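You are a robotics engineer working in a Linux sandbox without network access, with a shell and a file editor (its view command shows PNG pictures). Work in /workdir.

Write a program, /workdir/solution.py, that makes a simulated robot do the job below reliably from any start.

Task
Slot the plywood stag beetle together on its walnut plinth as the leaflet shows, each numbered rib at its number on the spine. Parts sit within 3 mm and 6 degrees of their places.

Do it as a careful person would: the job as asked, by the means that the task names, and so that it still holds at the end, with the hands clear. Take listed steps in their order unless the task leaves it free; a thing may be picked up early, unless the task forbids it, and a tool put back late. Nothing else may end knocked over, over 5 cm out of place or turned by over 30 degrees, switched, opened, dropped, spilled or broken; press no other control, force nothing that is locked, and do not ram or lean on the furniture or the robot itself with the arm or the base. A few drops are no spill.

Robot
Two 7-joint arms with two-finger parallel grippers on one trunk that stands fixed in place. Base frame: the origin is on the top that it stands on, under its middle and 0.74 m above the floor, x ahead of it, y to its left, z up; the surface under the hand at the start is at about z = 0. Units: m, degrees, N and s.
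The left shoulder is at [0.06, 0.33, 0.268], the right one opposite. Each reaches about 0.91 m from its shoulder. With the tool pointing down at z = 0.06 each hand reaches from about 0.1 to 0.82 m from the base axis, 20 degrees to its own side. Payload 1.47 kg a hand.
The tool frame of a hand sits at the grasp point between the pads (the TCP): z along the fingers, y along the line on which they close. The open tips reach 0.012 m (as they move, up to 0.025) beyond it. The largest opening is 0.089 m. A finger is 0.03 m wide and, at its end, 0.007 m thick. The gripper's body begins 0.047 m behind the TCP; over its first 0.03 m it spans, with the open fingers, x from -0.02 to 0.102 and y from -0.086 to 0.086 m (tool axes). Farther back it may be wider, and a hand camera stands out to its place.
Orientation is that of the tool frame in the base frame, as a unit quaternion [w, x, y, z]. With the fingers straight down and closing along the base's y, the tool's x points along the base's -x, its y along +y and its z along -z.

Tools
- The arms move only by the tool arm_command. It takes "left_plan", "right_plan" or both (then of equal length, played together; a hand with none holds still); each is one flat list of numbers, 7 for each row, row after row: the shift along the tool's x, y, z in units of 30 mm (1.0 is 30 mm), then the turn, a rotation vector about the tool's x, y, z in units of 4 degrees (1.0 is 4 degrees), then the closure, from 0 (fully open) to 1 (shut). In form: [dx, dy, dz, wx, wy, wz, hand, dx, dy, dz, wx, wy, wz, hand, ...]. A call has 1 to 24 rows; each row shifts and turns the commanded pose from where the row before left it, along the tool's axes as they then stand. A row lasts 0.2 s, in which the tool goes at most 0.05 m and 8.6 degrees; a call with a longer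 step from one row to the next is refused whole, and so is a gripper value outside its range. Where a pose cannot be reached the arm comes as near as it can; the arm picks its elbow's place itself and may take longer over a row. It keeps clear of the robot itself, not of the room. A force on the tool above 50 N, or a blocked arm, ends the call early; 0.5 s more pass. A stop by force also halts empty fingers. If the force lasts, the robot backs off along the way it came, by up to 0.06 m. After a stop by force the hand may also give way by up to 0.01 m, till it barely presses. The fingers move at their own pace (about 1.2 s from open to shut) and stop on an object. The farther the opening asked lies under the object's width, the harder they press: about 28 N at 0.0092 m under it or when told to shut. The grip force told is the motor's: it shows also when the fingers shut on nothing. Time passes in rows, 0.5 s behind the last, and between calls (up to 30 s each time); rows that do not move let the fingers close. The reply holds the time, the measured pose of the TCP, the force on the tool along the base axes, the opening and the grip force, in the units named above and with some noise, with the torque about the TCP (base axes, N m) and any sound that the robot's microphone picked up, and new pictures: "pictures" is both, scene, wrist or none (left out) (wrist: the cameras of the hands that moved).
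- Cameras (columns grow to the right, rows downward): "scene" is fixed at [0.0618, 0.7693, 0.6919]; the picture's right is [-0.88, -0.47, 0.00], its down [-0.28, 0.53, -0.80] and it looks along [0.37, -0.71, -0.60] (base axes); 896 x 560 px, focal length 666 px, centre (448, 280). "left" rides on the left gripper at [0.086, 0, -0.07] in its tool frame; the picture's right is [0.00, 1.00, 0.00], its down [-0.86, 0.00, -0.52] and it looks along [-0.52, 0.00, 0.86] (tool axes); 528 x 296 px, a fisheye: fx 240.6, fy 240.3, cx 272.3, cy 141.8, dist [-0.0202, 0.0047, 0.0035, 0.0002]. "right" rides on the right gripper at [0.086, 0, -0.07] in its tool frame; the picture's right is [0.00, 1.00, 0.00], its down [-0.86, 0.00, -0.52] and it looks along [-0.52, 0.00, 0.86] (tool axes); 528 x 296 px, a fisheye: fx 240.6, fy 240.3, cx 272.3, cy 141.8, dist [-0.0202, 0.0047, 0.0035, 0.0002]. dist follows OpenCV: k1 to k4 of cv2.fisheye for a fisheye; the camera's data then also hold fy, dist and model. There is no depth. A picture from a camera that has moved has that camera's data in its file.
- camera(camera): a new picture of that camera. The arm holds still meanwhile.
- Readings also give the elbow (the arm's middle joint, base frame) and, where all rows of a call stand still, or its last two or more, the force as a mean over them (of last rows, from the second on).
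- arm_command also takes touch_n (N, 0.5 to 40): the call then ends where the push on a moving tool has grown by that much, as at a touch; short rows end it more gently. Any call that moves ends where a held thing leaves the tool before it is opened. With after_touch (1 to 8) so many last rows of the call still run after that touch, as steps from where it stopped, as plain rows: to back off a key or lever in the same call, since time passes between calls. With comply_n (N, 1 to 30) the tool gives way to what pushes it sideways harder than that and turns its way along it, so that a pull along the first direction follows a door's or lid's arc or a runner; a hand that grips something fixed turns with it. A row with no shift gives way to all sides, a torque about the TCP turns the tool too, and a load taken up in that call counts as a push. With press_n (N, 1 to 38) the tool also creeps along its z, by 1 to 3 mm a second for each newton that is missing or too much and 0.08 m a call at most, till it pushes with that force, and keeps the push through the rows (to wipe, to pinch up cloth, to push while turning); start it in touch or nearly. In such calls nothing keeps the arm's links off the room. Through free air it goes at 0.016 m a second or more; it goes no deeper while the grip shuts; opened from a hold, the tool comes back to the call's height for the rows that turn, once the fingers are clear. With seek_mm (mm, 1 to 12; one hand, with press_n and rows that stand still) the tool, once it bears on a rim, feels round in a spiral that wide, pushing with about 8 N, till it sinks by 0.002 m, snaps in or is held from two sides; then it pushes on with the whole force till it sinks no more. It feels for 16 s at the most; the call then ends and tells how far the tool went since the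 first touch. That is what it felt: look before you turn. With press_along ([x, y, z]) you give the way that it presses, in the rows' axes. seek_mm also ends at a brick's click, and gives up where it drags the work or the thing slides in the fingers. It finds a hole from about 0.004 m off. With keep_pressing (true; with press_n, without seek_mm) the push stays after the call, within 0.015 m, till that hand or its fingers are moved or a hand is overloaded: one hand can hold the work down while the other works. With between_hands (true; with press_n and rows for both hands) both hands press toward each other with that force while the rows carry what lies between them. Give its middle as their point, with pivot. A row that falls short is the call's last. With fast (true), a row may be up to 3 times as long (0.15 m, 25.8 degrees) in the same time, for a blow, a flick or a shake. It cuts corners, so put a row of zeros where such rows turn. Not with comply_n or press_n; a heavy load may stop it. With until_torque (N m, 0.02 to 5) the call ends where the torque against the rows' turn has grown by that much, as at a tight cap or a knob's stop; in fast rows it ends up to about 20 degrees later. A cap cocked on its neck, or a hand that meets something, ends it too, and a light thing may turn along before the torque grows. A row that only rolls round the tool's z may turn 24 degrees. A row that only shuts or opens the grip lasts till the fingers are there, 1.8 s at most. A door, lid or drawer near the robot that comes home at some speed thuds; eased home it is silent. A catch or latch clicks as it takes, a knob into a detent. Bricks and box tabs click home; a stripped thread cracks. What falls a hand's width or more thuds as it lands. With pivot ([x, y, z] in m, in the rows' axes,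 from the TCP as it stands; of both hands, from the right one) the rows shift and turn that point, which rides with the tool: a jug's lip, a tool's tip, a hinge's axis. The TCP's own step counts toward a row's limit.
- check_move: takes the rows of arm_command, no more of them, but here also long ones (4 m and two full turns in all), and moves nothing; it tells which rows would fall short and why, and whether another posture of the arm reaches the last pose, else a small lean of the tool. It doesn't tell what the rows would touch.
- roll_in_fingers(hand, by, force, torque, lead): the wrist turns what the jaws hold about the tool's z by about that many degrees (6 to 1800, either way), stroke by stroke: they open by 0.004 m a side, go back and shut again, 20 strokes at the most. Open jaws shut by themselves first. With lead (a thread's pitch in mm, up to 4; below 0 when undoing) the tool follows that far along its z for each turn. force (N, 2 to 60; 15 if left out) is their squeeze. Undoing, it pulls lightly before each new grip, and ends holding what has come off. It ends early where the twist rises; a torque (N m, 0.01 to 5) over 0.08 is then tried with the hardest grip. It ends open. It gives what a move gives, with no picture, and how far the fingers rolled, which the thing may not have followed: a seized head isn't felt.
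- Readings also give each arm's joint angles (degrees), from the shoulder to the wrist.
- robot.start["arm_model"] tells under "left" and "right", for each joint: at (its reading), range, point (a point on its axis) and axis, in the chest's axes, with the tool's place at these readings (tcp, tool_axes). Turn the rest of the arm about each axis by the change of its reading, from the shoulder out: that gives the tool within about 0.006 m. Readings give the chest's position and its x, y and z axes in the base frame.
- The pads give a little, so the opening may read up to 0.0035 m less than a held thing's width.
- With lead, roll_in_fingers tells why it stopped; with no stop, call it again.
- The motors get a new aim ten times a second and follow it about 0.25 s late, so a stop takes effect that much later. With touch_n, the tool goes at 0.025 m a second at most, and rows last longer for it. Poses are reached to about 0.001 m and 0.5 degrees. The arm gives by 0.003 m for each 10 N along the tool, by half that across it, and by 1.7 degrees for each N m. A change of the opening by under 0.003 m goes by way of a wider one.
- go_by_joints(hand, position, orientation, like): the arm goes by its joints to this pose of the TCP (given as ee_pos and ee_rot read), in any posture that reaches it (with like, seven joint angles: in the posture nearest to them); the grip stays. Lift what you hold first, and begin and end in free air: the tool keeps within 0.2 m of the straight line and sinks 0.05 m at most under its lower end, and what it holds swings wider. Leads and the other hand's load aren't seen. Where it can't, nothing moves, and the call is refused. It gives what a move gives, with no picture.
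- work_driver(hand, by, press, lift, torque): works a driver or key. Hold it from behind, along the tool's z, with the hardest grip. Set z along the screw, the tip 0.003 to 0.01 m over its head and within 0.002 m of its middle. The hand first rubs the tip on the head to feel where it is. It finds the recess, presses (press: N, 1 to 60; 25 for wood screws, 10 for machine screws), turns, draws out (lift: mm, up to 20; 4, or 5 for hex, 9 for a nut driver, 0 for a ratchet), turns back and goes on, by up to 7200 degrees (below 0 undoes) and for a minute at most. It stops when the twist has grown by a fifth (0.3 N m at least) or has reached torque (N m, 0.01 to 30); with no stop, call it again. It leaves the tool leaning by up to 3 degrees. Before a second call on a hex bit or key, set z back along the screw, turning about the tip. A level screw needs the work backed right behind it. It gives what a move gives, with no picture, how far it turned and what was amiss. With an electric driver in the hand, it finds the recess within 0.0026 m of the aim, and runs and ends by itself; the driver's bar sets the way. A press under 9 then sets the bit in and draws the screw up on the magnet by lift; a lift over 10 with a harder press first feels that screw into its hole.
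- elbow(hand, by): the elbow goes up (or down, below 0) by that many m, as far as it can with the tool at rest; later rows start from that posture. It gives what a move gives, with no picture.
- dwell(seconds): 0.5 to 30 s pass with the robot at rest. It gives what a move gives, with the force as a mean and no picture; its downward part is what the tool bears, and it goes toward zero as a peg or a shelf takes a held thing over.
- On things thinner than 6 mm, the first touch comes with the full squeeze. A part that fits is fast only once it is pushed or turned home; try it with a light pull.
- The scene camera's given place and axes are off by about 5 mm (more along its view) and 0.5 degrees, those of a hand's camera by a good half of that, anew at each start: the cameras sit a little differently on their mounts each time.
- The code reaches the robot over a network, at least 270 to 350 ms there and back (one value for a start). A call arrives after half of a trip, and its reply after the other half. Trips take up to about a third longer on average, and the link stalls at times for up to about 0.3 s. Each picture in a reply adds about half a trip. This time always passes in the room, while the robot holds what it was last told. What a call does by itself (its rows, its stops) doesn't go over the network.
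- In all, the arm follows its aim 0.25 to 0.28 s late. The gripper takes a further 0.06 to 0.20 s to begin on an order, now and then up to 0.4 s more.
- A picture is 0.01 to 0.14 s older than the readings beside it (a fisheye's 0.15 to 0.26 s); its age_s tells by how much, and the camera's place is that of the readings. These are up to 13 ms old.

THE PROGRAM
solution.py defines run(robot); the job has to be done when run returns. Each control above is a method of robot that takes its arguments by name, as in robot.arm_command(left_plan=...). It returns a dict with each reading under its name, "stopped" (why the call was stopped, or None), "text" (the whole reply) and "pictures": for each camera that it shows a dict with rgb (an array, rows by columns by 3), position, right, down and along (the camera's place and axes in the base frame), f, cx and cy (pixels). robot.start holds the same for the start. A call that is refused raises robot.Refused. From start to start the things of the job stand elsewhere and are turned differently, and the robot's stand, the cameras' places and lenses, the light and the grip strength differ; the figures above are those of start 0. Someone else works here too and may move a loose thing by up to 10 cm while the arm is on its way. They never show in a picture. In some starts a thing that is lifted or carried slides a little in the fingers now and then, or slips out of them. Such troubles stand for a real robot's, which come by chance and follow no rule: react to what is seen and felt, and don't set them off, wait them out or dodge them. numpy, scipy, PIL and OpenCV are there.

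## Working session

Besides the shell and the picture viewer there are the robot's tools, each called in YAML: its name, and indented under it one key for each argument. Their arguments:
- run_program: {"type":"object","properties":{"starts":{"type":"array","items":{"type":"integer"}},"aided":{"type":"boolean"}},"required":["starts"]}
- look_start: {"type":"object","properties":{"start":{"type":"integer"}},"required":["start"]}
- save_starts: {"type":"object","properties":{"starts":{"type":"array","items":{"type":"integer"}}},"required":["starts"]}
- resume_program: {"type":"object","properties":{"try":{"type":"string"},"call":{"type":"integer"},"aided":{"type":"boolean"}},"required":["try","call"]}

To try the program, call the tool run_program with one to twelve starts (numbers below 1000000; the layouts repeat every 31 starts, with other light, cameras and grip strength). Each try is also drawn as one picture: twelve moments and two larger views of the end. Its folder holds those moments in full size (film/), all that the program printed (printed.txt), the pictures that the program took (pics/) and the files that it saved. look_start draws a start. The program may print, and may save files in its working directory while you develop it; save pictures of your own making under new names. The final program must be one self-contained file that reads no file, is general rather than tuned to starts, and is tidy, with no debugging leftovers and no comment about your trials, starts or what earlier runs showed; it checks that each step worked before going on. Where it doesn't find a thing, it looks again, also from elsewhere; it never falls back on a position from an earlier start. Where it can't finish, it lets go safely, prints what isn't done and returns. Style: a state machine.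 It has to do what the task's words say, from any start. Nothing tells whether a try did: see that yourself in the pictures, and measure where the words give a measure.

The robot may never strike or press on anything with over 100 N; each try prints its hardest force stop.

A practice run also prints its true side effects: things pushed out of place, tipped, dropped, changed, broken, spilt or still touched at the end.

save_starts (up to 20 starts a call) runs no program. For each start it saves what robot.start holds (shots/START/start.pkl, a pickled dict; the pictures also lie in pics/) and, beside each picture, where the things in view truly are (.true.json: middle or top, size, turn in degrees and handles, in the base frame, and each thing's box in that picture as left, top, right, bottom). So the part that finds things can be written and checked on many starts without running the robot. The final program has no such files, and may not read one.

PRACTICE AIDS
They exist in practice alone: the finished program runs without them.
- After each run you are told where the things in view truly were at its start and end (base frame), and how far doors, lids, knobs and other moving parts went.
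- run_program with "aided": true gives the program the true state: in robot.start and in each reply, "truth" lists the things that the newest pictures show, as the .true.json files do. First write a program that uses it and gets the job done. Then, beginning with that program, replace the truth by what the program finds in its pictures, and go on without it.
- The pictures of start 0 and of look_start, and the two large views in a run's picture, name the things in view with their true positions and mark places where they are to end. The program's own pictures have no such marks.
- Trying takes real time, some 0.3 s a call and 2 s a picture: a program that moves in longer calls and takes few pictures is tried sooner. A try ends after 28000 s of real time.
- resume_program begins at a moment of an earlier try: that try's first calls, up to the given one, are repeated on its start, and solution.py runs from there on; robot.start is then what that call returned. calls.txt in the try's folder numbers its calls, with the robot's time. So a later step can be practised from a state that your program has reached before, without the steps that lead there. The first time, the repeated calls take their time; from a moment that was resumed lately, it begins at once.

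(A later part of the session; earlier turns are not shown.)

run_program:
  starts: [4,5,1,21]
  aided: true

```text
start 4: the program crashed; ended at 1107 s after 460 calls; force stops 0; side effects: beetle plate is still touched; picture: runs/014_start4/film.png
truly, at the start (base frame, m): walnut plinth middle [0.293, -0.083, 0.012], turned -30.0 degrees; wide leg arch middle [0.461, 0.122, 0.036], turned -90.0 degrees; medium leg arch middle [0.465, 0.248, 0.035], turned -90.0 degrees; narrow leg arch middle [0.421, 0.122, 0.035], turned -90.0 degrees; shell rib middle [0.295, 0.248, 0.022], turned -90.0 degrees; shell rib middle [0.301, 0.122, 0.026], turned -90.0 degrees; shell rib middle [0.363, 0.248, 0.03], turned -90.0 degrees; shell rib middle [0.431, 0.248, 0.032], turned -90.0 degrees; shell rib middle [0.381, 0.122, 0.033], turned -90.0 degrees; shell rib middle [0.397, 0.248, 0.032], turned -90.0 degrees; chest rib middle [0.341, 0.122, 0.028], turned -90.0 degrees; chest rib middle [0.329, 0.248, 0.026], turned -90.0 degrees; neck piece middle [0.522, 0.232, 0.012], turned -175.0 degrees; feeler piece middle [0.261, 0.122, 0.023], turned -90.0 degrees; spine piece middle [0.474, -0.451, 0.042], turned -89.0 degrees; wing rail middle [0.428, -0.388, 0.026], turned -89.0 degrees
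truly, at the end (base frame, m): walnut plinth middle [0.293, -0.084, 0.012], turned -30.0 degrees; wide leg arch middle [0.231, -0.048, 0.042], turned 60.0 degrees; medium leg arch middle [0.288, -0.081, 0.041], turned -120.0 degrees; narrow leg arch middle [0.349, -0.117, 0.041], turned -120.0 degrees; shell rib middle [0.203, -0.032, 0.088], turned -120.0 degrees; shell rib middle [0.222, -0.043, 0.092], turned 61.0 degrees; shell rib middle [0.241, -0.054, 0.095], turned 61.0 degrees; shell rib middle [0.26, -0.065, 0.097], turned 61.0 degrees; shell rib middle [0.279, -0.076, 0.098], turned 61.0 degrees; shell rib middle [0.298, -0.087, 0.097], turned -118.0 degrees; chest rib middle [0.32, -0.1, 0.094], turned -122.0 degrees; chest rib middle [0.339, -0.111, 0.092], turned -122.0 degrees; neck piece middle [0.36, -0.123, 0.08], turned 60.0 degrees; spine piece middle [0.297, -0.087, 0.082], turned -30.0 degrees; wing rail middle [0.26, -0.042, 0.108], turned -30.0 degrees; wing rail middle [0.24, -0.077, 0.108], turned -30.0 degrees
 0.4 -0.4]
narrow leg arch left [-0.1 -0.7 13.8] [-0.1 -0.4 10.5] [-0.1 -0.6 10.3] seek [ 1.2 -1.1 -0.8] [ 1.  -1.3 -0.5]
spine right [-0.1 -0.5 26.2] [-0.1 -0.5 22.1] [ 0.2 -0.5 13.7] seek [-0.2 -0.3 -0.5] [ 0.1 -0.3 -0.7]
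rib 1 right [ 0.7 -0.5 29.9] [ 0.7 -0.5 26.3] [ 0.6 -0.4 17. ] seek [-0.5  3.6 -3.9] [ 0.1  4.  -4.7]
rib 2 right [-0.3 -0.  38.1] [-0.5  0.1 34.2] [-0.4  0.1 25.6] seek [-0.1 -0.4 -0.6] [-0.7 -0.8 -1.7]
rib 3 right [ 0.3 -0.4 43.8] [-0.  -0.1 40.1] [ 0.2 -0.2 31.4] seek [-0.8 -0.4 -0.4] [ 0.1 -0.3 -1. ]
rib 4 right [ 0.6 -0.3 49.3] [ 0.2 -0.6 44.6] [ 0.1 -0.6 36.8] seek [-0.   0.5 -0.3] [ 0.5  0.2 -0.6]
rib 5 right [ 0.1 -0.1 51. ] [-0.1 -0.4 46.3] [-0.2 -0.4 38.1] seek [ 1.1 -0.2 -0.2] [ 0.   0.4 -0.7]
rib 6 right [-0.2  0.3 48.7] [-0.8  0.3 45.2] [-0.8  0.2 36.1] seek [-0.3  0.  -0.1] [-0.5  0.7 -0.6]
rib 7 left [-0.7  0.2 41.3] [-0.9 -0.2 37.2] [-0.9 -0.1 29.9] seek [ 0.7  0.6 -0.9] [ 0.7 -0.3 -1.4]
rib 8 right [-1.4  0.1 37.9] [-0.7 -0.  33.8] [-0.4 -0.3 26. ] seek [ 0.1  1.7 -0.6] [ 0.3  1.4 -0.7]
neck left [-0.1  0.2 25.6] [-0.2 -0.  21.3] [ 0.   0.2 12.2] seek [-0.9  1.1 -0.4] [-1.2 -0.7 -1.5]
left wing rail right [-0.1 -0.5 35.7] [-0.1 -1.1 31.8] [ 0.  -0.7 23.1] seek [ 0.5  1.8 -1.5] [ 0.2  3.  -2.4]
right wing rail right [ 0.1 -0.1 36. ] [ 0.3  0.2 32.1] [ 0.1 -0.4 23.7] seek [-0.6 -0.1 -1.5] [-1.  -0.6 -1.7]
head left [ 0.1 -0.4 22.3] [-0.2 -0.5 17.5] [-0.3 -0.3  9.1] seek [ 5.  -0.3 -5.1] [ 7.  -0.2 -9.4]
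left eye right [0.  0.1 7.5] [-0.2  0.2  3.5] [-0.8  0.5 -3.2] [-2.6  1.8 -7.2]
right eye left [0.1 0.3 7.1] [0.1 0.3 2.9] [ 1.   0.8 -3.9] [ 2.6  2.8 -8.6]
Traceback (most recent call last):
  File "solution.py", line 1454, in run
    try: _run(robot)
         ~~~~^^^^^^^
  File "solution.py", line 1392, in run
    Job(robot).run()
    ~~~~~~~~~~~~~~^^
  File "solution.py", line 1297, in run
    state = state()
  File "solution.py", line 1447, in g
    return f(self, *a, **k)
  File "solution.py", line 1356, in carry
    arm.go(shift(z=part.stroke + 15) @ self.goal() @ inverse(part.local))
    ~~~~~~^^^^^^^^^^^^^^^^^^^^^^^^^^^^^^^^^^^^^^^^^^^^^^^^^^^^^^^^^^^^^^^
  File "solution.py", line 1043, in go
    raise NoWay(f"the {self.name} arm finds no clear way")
<run_path>.NoWay: the right arm finds no clear way

start 5: the program ran to its end; ended at 1244 s after 484 calls; force stops 0; side effects: none; picture: runs/014_start5/film.png
truly, at the start (base frame, m): walnut plinth middle [0.374, -0.088, 0.012], turned 172.0 degrees; wide leg arch middle [0.456, 0.126, 0.036], turned -96.0 degrees; medium leg arch middle [0.473, 0.251, 0.035], turned -96.0 degrees; narrow leg arch middle [0.416, 0.131, 0.035], turned -96.0 degrees; shell rib middle [0.304, 0.269, 0.022], turned -96.0 degrees; shell rib middle [0.296, 0.143, 0.026], turned -96.0 degrees; shell rib middle [0.371, 0.262, 0.03], turned -96.0 degrees; shell rib middle [0.439, 0.255, 0.032], turned -96.0 degrees; shell rib middle [0.376, 0.135, 0.033], turned -96.0 degrees; shell rib middle [0.405, 0.258, 0.032], turned -96.0 degrees; chest rib middle [0.336, 0.139, 0.028], turned -96.0 degrees; chest rib middle [0.337, 0.265, 0.026], turned -96.0 degrees; neck piece middle [0.211, -0.11, 0.012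], turned -55.0 degrees; feeler piece middle [0.257, 0.147, 0.023], turned -96.0 degrees; spine piece middle [0.428, -0.452, 0.042], turned -83.0 degrees; wing rail middle [0.375, -0.394, 0.026], turned -83.0 degrees
truly, at the end (base frame, m): walnut plinth middle [0.374, -0.089, 0.012], turned 172.0 degrees; wide leg arch middle [0.445, -0.1, 0.053], turned -99.0 degrees; medium leg arch middle [0.38, -0.089, 0.042], turned 82.0 degrees; narrow leg arch middle [0.309, -0.08, 0.041], turned 82.0 degrees; shell rib middle [0.473, -0.104, 0.102], turned -98.0 degrees; shell rib middle [0.451, -0.101, 0.104], turned -98.0 degrees; shell rib middle [0.429, -0.097, 0.106], turned -98.0 degrees; shell rib middle [0.407, -0.094, 0.106], turned -98.0 degrees; shell rib middle [0.386, -0.091, 0.105], turned 82.0 degrees; shell rib middle [0.364, -0.088, 0.103], turned -100.0 degrees; chest rib middle [0.339, -0.084, 0.097], turned 80.0 degrees; chest rib middle [0.317, -0.081, 0.093], turned 80.0 degrees; feeler piece middle [0.269, -0.074, 0.119], turned -94.0 degrees; spine piece middle [0.366, -0.088, 0.087], turned 172.0 degrees; wing rail middle [0.414, -0.115, 0.118], turned 172.0 degrees; wing rail middle [0.42, -0.076, 0.118], turned 172.0 degrees
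wide leg arch right [ 0.4  0.8 13.2] [-0.5  0.3 10.5] [-1.1  0.2  5.7] [-1.3  0.3 -0.3]
medium leg arch left [ 0.6 -0.1 14.2] [ 0.2 -0.1 10.2] [ 0.4  0.5 10. ] seek [ 1.   0.5 -0.5] [ 1.   0.8 -0.7]
narrow leg arch right [ 0.1  0.8 13.5] [0.4 0.2 9. ] [0.2 0.2 0.7] [-0.2  0.6 -0.5]
spine right [-0.3 -0.  26.3] [-0.4  0.4 22.3] [-0.4 -0.2 13.2] seek [1.1 0.2 0.2] [-0.3 -0.5 -0.8]
rib 1 right [-0.2 -0.  30.4] [-0.1 -0.  25.9] [ 0.2 -0.2 17.2] seek [ 0.7 -1.9 -3.3] [ 1.2 -3.2 -4.3]
rib 2 left [ 0.5  0.  38.4] [ 0.3 -0.2 33.5] [ 0.2  0.7 25.4] seek [-0.6 -2.1 -2.7] [-1.1 -3.6 -3.3]
rib 3 left [-0.8  0.3 44.7] [-0.5  0.9 40.6] [-0.5  0.8 32.4] seek [ 0.3  2.7 -1.1] [ 0.8  3.3 -1.5]
rib 4 left [-0.4 -0.3 48.4] [-0.1  0.1 44.8] [ 0.1  0.2 35.8] seek [ 1.5  0.2 -1.3] [ 1.7 -1.1 -2. ]
rib 5 right [ 0.5  0.1 51.5] [ 0.2  0.3 46.7] [-0.1  0.4 38.4] seek [ 3.  -0.1 -1.5] [ 2.6  1.1 -1.8]
rib 6 right [ 0.1 -0.1 49.7] [ 0.  -0.1 44.8] [ 0.5 -0.5 37.1] seek [-0.6  1.5 -0.3] [ 0.   0.9 -0.7]
rib 7 right [-0.1 -0.3 41.8] [-0.3 -0.3 38.3] [-0.2 -0.2 29.2] seek [ 0.5 -0.5  0.1] [ 1.  -1.3 -0.1]
rib 8 right [ 0.3  0.3 37.8] [ 0.4  0.2 33. ] [ 0.1  0.  25.3] seek [-0.1 -1.6 -1.7] [ 0.4 -2.2 -2. ]
neck left [ 0.6  0.4 26.1] [ 0.2  0.5 21.6] [ 0.5  0.3 13.1] seek [ 0.5  0.4 -1. ] [ 0.1 -0.8 -1.2]
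left wing rail right [ 0.2 -0.  35.9] [ 0.3  0.  31.1] [ 0.4  0.2 23.1] seek [ 2.1  1.6 -1.2] [ 3.2  1.8 -1.6]
right wing rail right [ 0.2 -0.1 35.7] [ 0.7  0.  31.9] [ 0.3 -0.3 22.8] seek [ 0.6  1.3 -1.2] [ 1.   3.2 -2.3]
head right [ 0.2 -0.1 21.9] [ 0.1  0.1 17.6] [0.2 0.  8.8] seek [ 4.3  1.5 -4.2] [ 4.6  0.2 -7.1]
left eye right [-0.6  0.2  7.1] [-0.9  0.1  2.6] [-0.4 -0.7 -3.1] [-0.6 -1.9 -4.5]
right eye right [-0.  -1.   7.1] [ 0.  -0.9  2.6] [ 1.5 -1.8 -3.2] [ 2.5 -1.2 -5. ]
no plan title plate
feeler right [ 1.5  0.8 14.6] [ 2.4  0.2 11.8] [1.3 0.3 6.4] seek [0.9 2.1 1.7] [ 1.4  1.8 -1.6]

start 1: the program ran to its end; ended at 1259 s after 494 calls; force stops 0; side effects: none; picture: runs/014_start1/film.png
truly, at the start (base frame, m): walnut plinth middle [0.318, 0.172, 0.012], turned -66.0 degrees; wide leg arch middle [0.461, 0.422, 0.036], turned -90.0 degrees; medium leg arch middle [0.465, 0.548, 0.035], turned -90.0 degrees; narrow leg arch middle [0.421, 0.422, 0.035], turned -90.0 degrees; shell rib middle [0.295, 0.548, 0.022], turned -90.0 degrees; shell rib middle [0.301, 0.422, 0.026], turned -90.0 degrees; shell rib middle [0.363, 0.548, 0.03], turned -90.0 degrees; shell rib middle [0.431, 0.548, 0.032], turned -90.0 degrees; shell rib middle [0.381, 0.422, 0.033], turned -90.0 degrees; shell rib middle [0.397, 0.548, 0.032], turned -90.0 degrees; chest rib middle [0.341, 0.422, 0.028], turned -90.0 degrees; chest rib middle [0.329, 0.548, 0.026], turned -90.0 degrees; neck piece middle [0.602, 0.431, 0.012], turned 167.0 degrees; feeler piece middle [0.261, 0.422, 0.023], turned -90.0 degrees; spine piece middle [0.463, -0.157, 0.042], turned -90.0 degrees; wing rail middle [0.418, -0.093, 0.026], turned -90.0 degrees
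truly, at the end (base frame, m): walnut plinth middle [0.316, 0.172, 0.012], turned -65.0 degrees; wide leg arch middle [0.284, 0.236, 0.053], turned -154.0 degrees; medium leg arch middle [0.313, 0.176, 0.042], turned -155.0 degrees; narrow leg arch middle [0.343, 0.112, 0.041], turned -155.0 degrees; shell rib middle [0.272, 0.262, 0.102], turned -155.0 degrees; shell rib middle [0.281, 0.242, 0.104], turned -154.0 degrees; shell rib middle [0.291, 0.222, 0.106], turned -155.0 degrees; shell rib middle [0.301, 0.202, 0.106], turned 26.0 degrees; shell rib middle [0.31, 0.182, 0.105], turned 25.0 degrees; shell rib middle [0.32, 0.162, 0.103], turned -154.0 degrees; chest rib middle [0.33, 0.139, 0.097], turned -153.0 degrees; chest rib middle [0.34, 0.12, 0.093], turned 24.0 degrees; feeler piece middle [0.361, 0.076, 0.119], turned 20.0 degrees; spine piece middle [0.319, 0.164, 0.087], turned -65.0 degrees; wing rail middle [0.314, 0.22, 0.118], turned -64.0 degrees; wing rail middle [0.278, 0.202, 0.118], turned -64.0 degrees
wide leg arch left [-0.   0.1 13.8] [ 0.1 -0.1 10.6] [-0.4 -0.4  9.6] seek [-2.3  0.9 -0.4] [-1.7  0.1 -2.9]
medium leg arch left [ 0.7  0.1 14.3] [ 0.4 -0.2  9.7] [ 0.7 -0.1  1.7] [ 1.8 -0.8 -1.5]
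narrow leg arch left [-0.3 -0.  13.8] [ 0.5 -0.2  9.8] [ 0.2 -0.5  1.6] [ 0.5 -0.7  0.6]
spine left [ 0.4  0.6 25.7] [ 0.5  0.6 21.9] [ 0.3  0.6 13.3] seek [-1.2 -0.8  1.4] [ 1.4  0.6 -0.1]
rib 1 left [ 0.6  0.3 29.9] [ 0.5  0.2 25.9] [ 0.5 -0.  17.1] seek [-0.1  7.2 -6. ] [ 0.9  7.6 -7.3]
rib 2 left [-0.5 -0.2 37.7] [-0.4  0.2 33.5] [-0.2  0.  25.1] seek [ 3.3  7.3 14. ] [ 4.4  7.4 12. ] seek [2.7 3.  7.7]
rib 3 left [-0.2 -0.2 45.4] [-0.6 -0.  41.7] [-0.3 -0.  32.5] seek [-1.9 -2.7 -2.5] [-2.9 -2.3 -3.6]
rib 4 left [ 0.4 -0.3 48.6] [ 0.4 -0.  44.1] [ 0.5 -0.1 36.1] seek [-2.5 -2.  -2.8] [-2.8 -1.5 -3.3]
rib 5 left [ 0.4 -0.8 51. ] [ 0.3 -0.4 46.1] [ 0.2 -0.3 38.4] seek [-1.   0.2 -2.9] [-1.7  0.9 -3.6]
rib 6 left [-0.5  0.1 48.5] [ 0.  -0.2 44.1] [-0.4  0.  36.1] seek [-0.8 -0.8 -3.5] [-0.7 -1.3 -4.1]
rib 7 left [ 0.2 -0.1 42.3] [-0.1  0.2 38.2] [ 0.1 -0.4 29.7] seek [ 2.6  1.5 -4.1] [ 3.7  1.4 -5.5]
rib 8 left [-0.5 -0.4 38.2] [-0.3 -0.5 34.4] [-0.5  0.1 25.6] seek [-2.2 -0.7 -3.4] [-3.2  0.  -4.7]
neck left [-0.1 -0.4 26.1] [-0.2 -0.4 21.7] [-0.  -0.4 14. ] seek [ 1.8  0.1 -3.2] [ 1.2  1.9 -3.7]
left wing rail left [-0.1  0.2 36.3] [-0.3  0.1 32.2] [-0.8 -0.2 23.7] seek [ 0.6  2.1 -1.4] [ 1.   3.1 -2.1]
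right wing rail right [-0.2  0.3 36.2] [ 0.2  0.3 31.6] [-0.1  0.2 22.9] seek [ 0.9  0.2 -1.8] [ 1.8  0.  -1.9]
head right [ 0.4  0.2 22.2] [ 0.6 -0.1 18.1] [0.3 0.1 9.6] seek [ 5.6  0.1 -6.9] [  7.5   1.3 -10.5]
left eye left [-0.6 -0.6  7.3] [-0.7 -0.5  2.6] [ 0.9 -1.7 -2.5] [ 2.8 -3.2 -7.2]
right eye right [-0.   0.2  6.8] [-0.5  0.   2.7] [-1.6  0.8 -3.1] [-1.7  2.7 -8. ]
title plate right [-0.2  0.4 14. ] [-0.5  0.1 11.4] [-0.4  1.1 11.1] seek [-0.1  0.5  0.1] [-0.2  1.4 -1.7]
feeler left [-0.   0.4 14.4] [-0.3  0.6  9.8] [-0.5 -0.4  3.5] [-1.5 -1.6 -2.4]

start 21: the program ran to its end; ended at 1236 s after 504 calls; force stops 0; side effects: none; picture: runs/014_start21/film.png
truly, at the start (base frame, m): walnut plinth middle [0.307, 0.221, 0.012], turned 84.0 degrees; wide leg arch middle [0.461, 0.472, 0.036], turned -90.0 degrees; medium leg arch middle [0.465, 0.598, 0.035], turned -90.0 degrees; narrow leg arch middle [0.421, 0.472, 0.035], turned -90.0 degrees; shell rib middle [0.295, 0.598, 0.022], turned -90.0 degrees; shell rib middle [0.301, 0.472, 0.026], turned -90.0 degrees; shell rib middle [0.363, 0.598, 0.03], turned -90.0 degrees; shell rib middle [0.431, 0.598, 0.032], turned -90.0 degrees; shell rib middle [0.381, 0.472, 0.033], turned -90.0 degrees; shell rib middle [0.397, 0.598, 0.032], turned -90.0 degrees; chest rib middle [0.341, 0.472, 0.028], turned -90.0 degrees; chest rib middle [0.329, 0.598, 0.026], turned -90.0 degrees; neck piece middle [0.434, 0.706, 0.012], turned -6.0 degrees; feeler piece middle [0.261, 0.472, 0.023], turned -90.0 degrees; spine piece middle [0.475, -0.094, 0.042], turned -88.0 degrees; wing rail middle [0.428, -0.032, 0.026], turned -88.0 degrees
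truly, at the end (base frame, m): walnut plinth middle [0.305, 0.223, 0.012], turned 84.0 degrees; wide leg arch middle [0.297, 0.152, 0.051], turned 173.0 degrees; medium leg arch middle [0.304, 0.218, 0.043], turned 174.0 degrees; narrow leg arch middle [0.312, 0.288, 0.041], turned 174.0 degrees; shell rib middle [0.292, 0.123, 0.099], turned -7.0 degrees; shell rib middle [0.294, 0.145, 0.102], turned -7.0 degrees; shell rib middle [0.297, 0.167, 0.104], turned -7.0 degrees; shell rib middle [0.3, 0.189, 0.104], turned 173.0 degrees; shell rib middle [0.302, 0.211, 0.104], turned 173.0 degrees; shell rib middle [0.305, 0.232, 0.102], turned 173.0 degrees; chest rib middle [0.308, 0.258, 0.096], turned 171.0 degrees; chest rib middle [0.311, 0.279, 0.093], turned 173.0 degrees; feeler piece middle [0.316, 0.327, 0.12], turned 170.0 degrees; spine piece middle [0.305, 0.231, 0.086], turned 83.0 degrees; wing rail middle [0.278, 0.181, 0.115], turned -97.0 degrees; wing rail middle [0.318, 0.177, 0.116], turned -97.0 degrees
wide leg arch left [-0.   0.9 13.8] [ 1.2  0.5 12.1] [ 1.3  0.2 12.1] seek [ 1.1 -0.6 -0.1] [ 1.4 -0.7 -0.3]
medium leg arch left [-0.1 -0.  13.4] [-0.3  0.2  8.6] [-0.5  0.1  0.1] [-0.6  0.3 -0.6]
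narrow leg arch left [-0.6 -0.9 14.6] [-1.1 -0.4 11.2] [-0.9 -0.3 10.1] seek [-0.4 -0.2 -0.5] [-1.1  0.1 -0.6]
spine right [ 0.2  0.2 25.5] [ 0.6  0.3 21.4] [ 0.3 -0.1 12.9] seek [ 0.   0.7 -0.1] [ 0.7 -0.  -0.5]
rib 1 left [ 0.1 -0.2 29.7] [-0.1 -0.2 26.5] [-0.1 -0.3 17.4] seek [-1.1 -5.2 -4.8] [-0.6 -6.5 -6.6]
rib 2 left [ 0.5 -0.3 37.5] [ 0.   0.2 33.7] [ 0.3 -0.2 25.3] seek [-2.1 -1.7 -3.5] [-1.5 -2.  -3.8]
rib 3 left [-0.5 -0.4 45.7] [-0.5 -0.5 41.4] [-0.9 -0.  32.6] seek [ 2.3 -2.  -2.8] [ 3.  -2.6 -3.6]
rib 4 left [-0.4 -0.4 49.1] [-0.8 -0.1 44.8] [-0.2 -0.7 35.9] seek [ 2.8 -1.9 -1.3] [ 3.7 -2.4 -3. ]
rib 5 left [-0.4  1.1 51.1] [-0.8  0.9 46.5] [-0.5  0.9 38.8] seek [-0.2  0.9 -0.6] [-2.1  1.  -2.3]
rib 6 left [-0.7  0.  49.6] [-0.6 -0.1 45.1] [-0.4 -0.1 36.5] seek [ 1.1  0.6 -2. ] [ 2.6  0.3 -3.6]
rib 7 left [-1.   0.3 41.8] [-0.6  0.2 37.3] [-0.7  0.2 29.7] seek [ 0.6  0.8 -0.9] [ 1.2  0.2 -1.6]
rib 8 left [-0.3  0.1 38.7] [-0.4  0.  33.9] [-0.8 -0.2 24.8] seek [ 1.6  0.5 -1. ] [ 2.5  0.6 -2.2]
neck left [-0.   0.7 25.2] [ 0.4  0.6 21.6] [ 0.4  0.7 13.1] seek [ 2.9  0.4 -1.1] [ 3.2  0.5 -2.1]
left wing rail left [-0.4  0.5 36.3] [-0.4  0.3 32.3] [-0.7 -0.  24. ] seek [-0.4 -0.3 -0.3] [-0.1  0.3 -0.6]
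right wing rail left [ 0.7 -0.9 36.6] [-0.  -1.2 32.2] [ 0.3 -0.7 23.8] seek [-0.8 -3.  -2.8] [-1.6 -4.6 -3.6]
head left [-0.2 -0.1 21.6] [-0.1  0.1 17.1] [-0.3  0.4  8.6] seek [ 5.6  1.5 -6.7] [ 6.6  0.3 -9.6]
left eye left [1.2 1.4 7.9] [1.  1.4 3.4] [ 1.1 -0.7 -2.3] [ 1.8 -3.1 -3.8]
right eye left [-0.4 -0.4  7.5] [-0.4 -0.4  2.9] [ 1.2 -0.3 -2.5] [ 2.9 -0.2 -7. ]
title plate left [-0.2  0.9 13.1] [-0.4  0.  11.4] [ 0.1 -0.2  7.2] seek [ 2.8 -1.2 -4. ] [ 2.7 -1.2 -4. ]
feeler left [ 0.5 -0.5 14.3] [ 1.  -0.2  9.9] [ 1.9 -0.3  4.5] [ 3.   0.2 -0.8]
```

```bash
cd /workdir && ls -la . src dev runs | head -120 && wc -l src/*.py
```

```text
.:
total 116
drwxr-xr-x  8 agent agent  4096 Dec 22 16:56 .
drwxr-xr-x 22 root  root   4096 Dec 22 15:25 ..
drwxr-xr-x  2 agent agent  4096 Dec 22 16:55 dev
-rw-r--r--  1 agent agent   313 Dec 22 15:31 lib_truth.py
-rw-r--r--  1 agent agent     0 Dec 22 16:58 log.txt
-rwxr-xr-x  1 agent agent   107 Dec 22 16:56 mk.sh
drwxr-xr-x  2 agent agent  4096 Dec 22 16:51 pics
drwxr-xr-x 39 agent agent  4096 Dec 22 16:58 runs
drwxr-xr-x 33 agent agent  4096 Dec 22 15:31 shots
-rw-r--r--  1 agent agent 69761 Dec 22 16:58 solution.py
drwxr-xr-x  2 agent agent  4096 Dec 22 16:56 src
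drwxr-xr-x  3 agent agent  4096 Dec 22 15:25 start0

dev:
total 144
drwxr-xr-x 2 agent agent  4096 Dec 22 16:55 .
drwxr-xr-x 8 agent agent  4096 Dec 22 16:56 ..
-rw-r--r-- 1 agent agent  1866 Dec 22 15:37 cal1.py
-rw-r--r-- 1 agent agent   913 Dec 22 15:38 cal2.py
-rw-r--r-- 1 agent agent   851 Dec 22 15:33 e1.py
-rw-r--r-- 1 agent agent  1416 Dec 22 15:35 e2.py
-rw-r--r-- 1 agent agent  1537 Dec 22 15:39 e3.py
-rw-r--r-- 1 agent agent  1721 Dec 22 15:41 e4.py
-rw-r--r-- 1 agent agent  2412 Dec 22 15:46 e5.py
-rw-r--r-- 1 agent agent  1533 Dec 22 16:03 e6.py
-rw-r--r-- 1 agent agent  1208 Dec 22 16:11 e7.py
-rw-r--r-- 1 agent agent  1174 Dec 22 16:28 e8.py
-rw-r--r-- 1 agent agent   583 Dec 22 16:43 e9.py
-rw-r--r-- 1 agent agent   177 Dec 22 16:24 ed.py
-rw-r--r-- 1 agent agent 17984 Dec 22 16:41 lay012.pkl
-rw-r--r-- 1 agent agent  3457 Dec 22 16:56 off.py
-rw-r--r-- 1 agent agent   822 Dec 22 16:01 parts1.py
-rw-r--r-- 1 agent agent  3325 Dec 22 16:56 rec.py
-rw-r--r-- 1 agent agent  2666 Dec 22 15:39 show.py
-rw-r--r-- 1 agent agent   810 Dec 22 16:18 t1.py
-rw-r--r-- 1 agent agent  1268 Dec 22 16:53 t10.py
-rw-r--r-- 1 agent agent  1098 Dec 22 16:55 t11.py
-rw-r--r-- 1 agent agent   978 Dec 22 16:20 t2.py
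-rw-r--r-- 1 agent agent  1593 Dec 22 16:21 t3.py
-rw-r--r-- 1 agent agent  2744 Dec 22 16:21 t4.py
-rw-r--r-- 1 agent agent   687 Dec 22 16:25 t5.py
-rw-r--r-- 1 agent agent   917 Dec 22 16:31 t6.py
-rw-r--r-- 1 agent agent  2056 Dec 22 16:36 t7.py
-rw-r--r-- 1 agent agent  2072 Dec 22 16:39 t8.py
-rw-r--r-- 1 agent agent   574 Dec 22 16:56 t9.py
-rw-r--r-- 1 agent agent  6475 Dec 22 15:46 xbase.py

runs:
total 156
drwxr-xr-x 39 agent agent 4096 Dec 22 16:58 .
drwxr-xr-x  8 agent agent 4096 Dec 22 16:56 ..
drwxr-xr-x  3 agent agent 4096 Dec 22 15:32 003_start4
drwxr-xr-x  4 agent agent 4096 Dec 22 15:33 004_start0
drwxr-xr-x  4 agent agent 4096 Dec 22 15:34 005_start0
drwxr-xr-x  4 agent agent 4096 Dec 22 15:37 006_start0
drwxr-xr-x  4 agent agent 4096 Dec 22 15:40 007_start0
drwxr-xr-x  4 agent agent 4096 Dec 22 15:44 008_start0
drwxr-xr-x  4 agent agent 4096 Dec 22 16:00 009_start0
drwxr-xr-x  4 agent agent 4096 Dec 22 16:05 010_start0
drwxr-xr-x  4 agent agent 4096 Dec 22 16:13 011_start1
drwxr-xr-x  4 agent agent 4096 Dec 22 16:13 011_start2
drwxr-xr-x  4 agent agent 4096 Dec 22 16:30 012_start0
drwxr-xr-x  4 agent agent 4096 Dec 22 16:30 012_start1
drwxr-xr-x  4 agent agent 4096 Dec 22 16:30 012_start11
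drwxr-xr-x  4 agent agent 4096 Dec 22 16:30 012_start14
drwxr-xr-x  4 agent agent 4096 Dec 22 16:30 012_start17
drwxr-xr-x  4 agent agent 4096 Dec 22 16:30 012_start21
drwxr-xr-x  4 agent agent 4096 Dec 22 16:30 012_start24
drwxr-xr-x  4 agent agent 4096 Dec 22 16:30 012_start27
drwxr-xr-x  4 agent agent 4096 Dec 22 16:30 012_start30
drwxr-xr-x  4 agent agent 4096 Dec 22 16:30 012_start4
drwxr-xr-x  4 agent agent 4096 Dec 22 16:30 012_start5
drwxr-xr-x  4 agent agent 4096 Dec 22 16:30 012_start7
drwxr-xr-x  4 agent agent 4096 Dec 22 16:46 013_start0
drwxr-xr-x  4 agent agent 4096 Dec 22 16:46 013_start1
drwxr-xr-x  4 agent agent 4096 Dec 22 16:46 013_start10
drwxr-xr-x  4 agent agent 4096 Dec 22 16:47 013_start2
drwxr-xr-x  4 agent agent 4096 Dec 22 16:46 013_start3
drwxr-xr-x  4 agent agent 4096 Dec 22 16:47 013_start4
drwxr-xr-x  4 agent agent 4096 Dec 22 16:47 013_start5
drwxr-xr-x  4 agent agent 4096 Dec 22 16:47 013_start6
drwxr-xr-x  4 agent agent 4096 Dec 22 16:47 013_start7
drwxr-xr-x  4 agent agent 4096 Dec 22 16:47 013_start8
drwxr-xr-x  4 agent agent 4096 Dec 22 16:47 013_start9
drwxr-xr-x  4 agent agent 4096 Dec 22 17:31 014_start1
drwxr-xr-x  4 agent agent 4096 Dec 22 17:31 014_start21
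drwxr-xr-x  4 agent agent 4096 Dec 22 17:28 014_start4
drwxr-xr-x  4 agent agent 4096 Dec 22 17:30 014_start5

src:
total 92
drwxr-xr-x 2 agent agent  4096 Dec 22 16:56 .
drwxr-xr-x 8 agent agent  4096 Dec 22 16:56 ..
-rw-r--r-- 1 agent agent  1604 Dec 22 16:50 a_head.py
-rw-r--r-- 1 agent agent  7054 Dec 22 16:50 b_shapes.py
-rw-r--r-- 1 agent agent  9800 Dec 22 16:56 c_kit.py
-rw-r--r-- 1 agent agent 11484 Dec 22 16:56 d_vision.py
-rw-r--r-- 1 agent agent  5357 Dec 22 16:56 e_survey.py
-rw-r--r-- 1 agent agent  6484 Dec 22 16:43 f_reach.py
-rw-r--r-- 1 agent agent 11639 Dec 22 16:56 g_arm.py
-rw-r--r-- 1 agent agent  6045 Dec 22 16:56 h_scout.py
-rw-r--r-- 1 agent agent  2249 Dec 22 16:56 i_plan.py
-rw-r--r-- 1 agent agent  4720 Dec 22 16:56 j_job.py
   64 src/a_head.py
  163 src/b_shapes.py
  185 src/c_kit.py
  207 src/d_vision.py
  117 src/e_survey.py
  124 src/f_reach.py
  240 src/g_arm.py
  126 src/h_scout.py
   48 src/i_plan.py
  118 src/j_job.py
 1392 total
```

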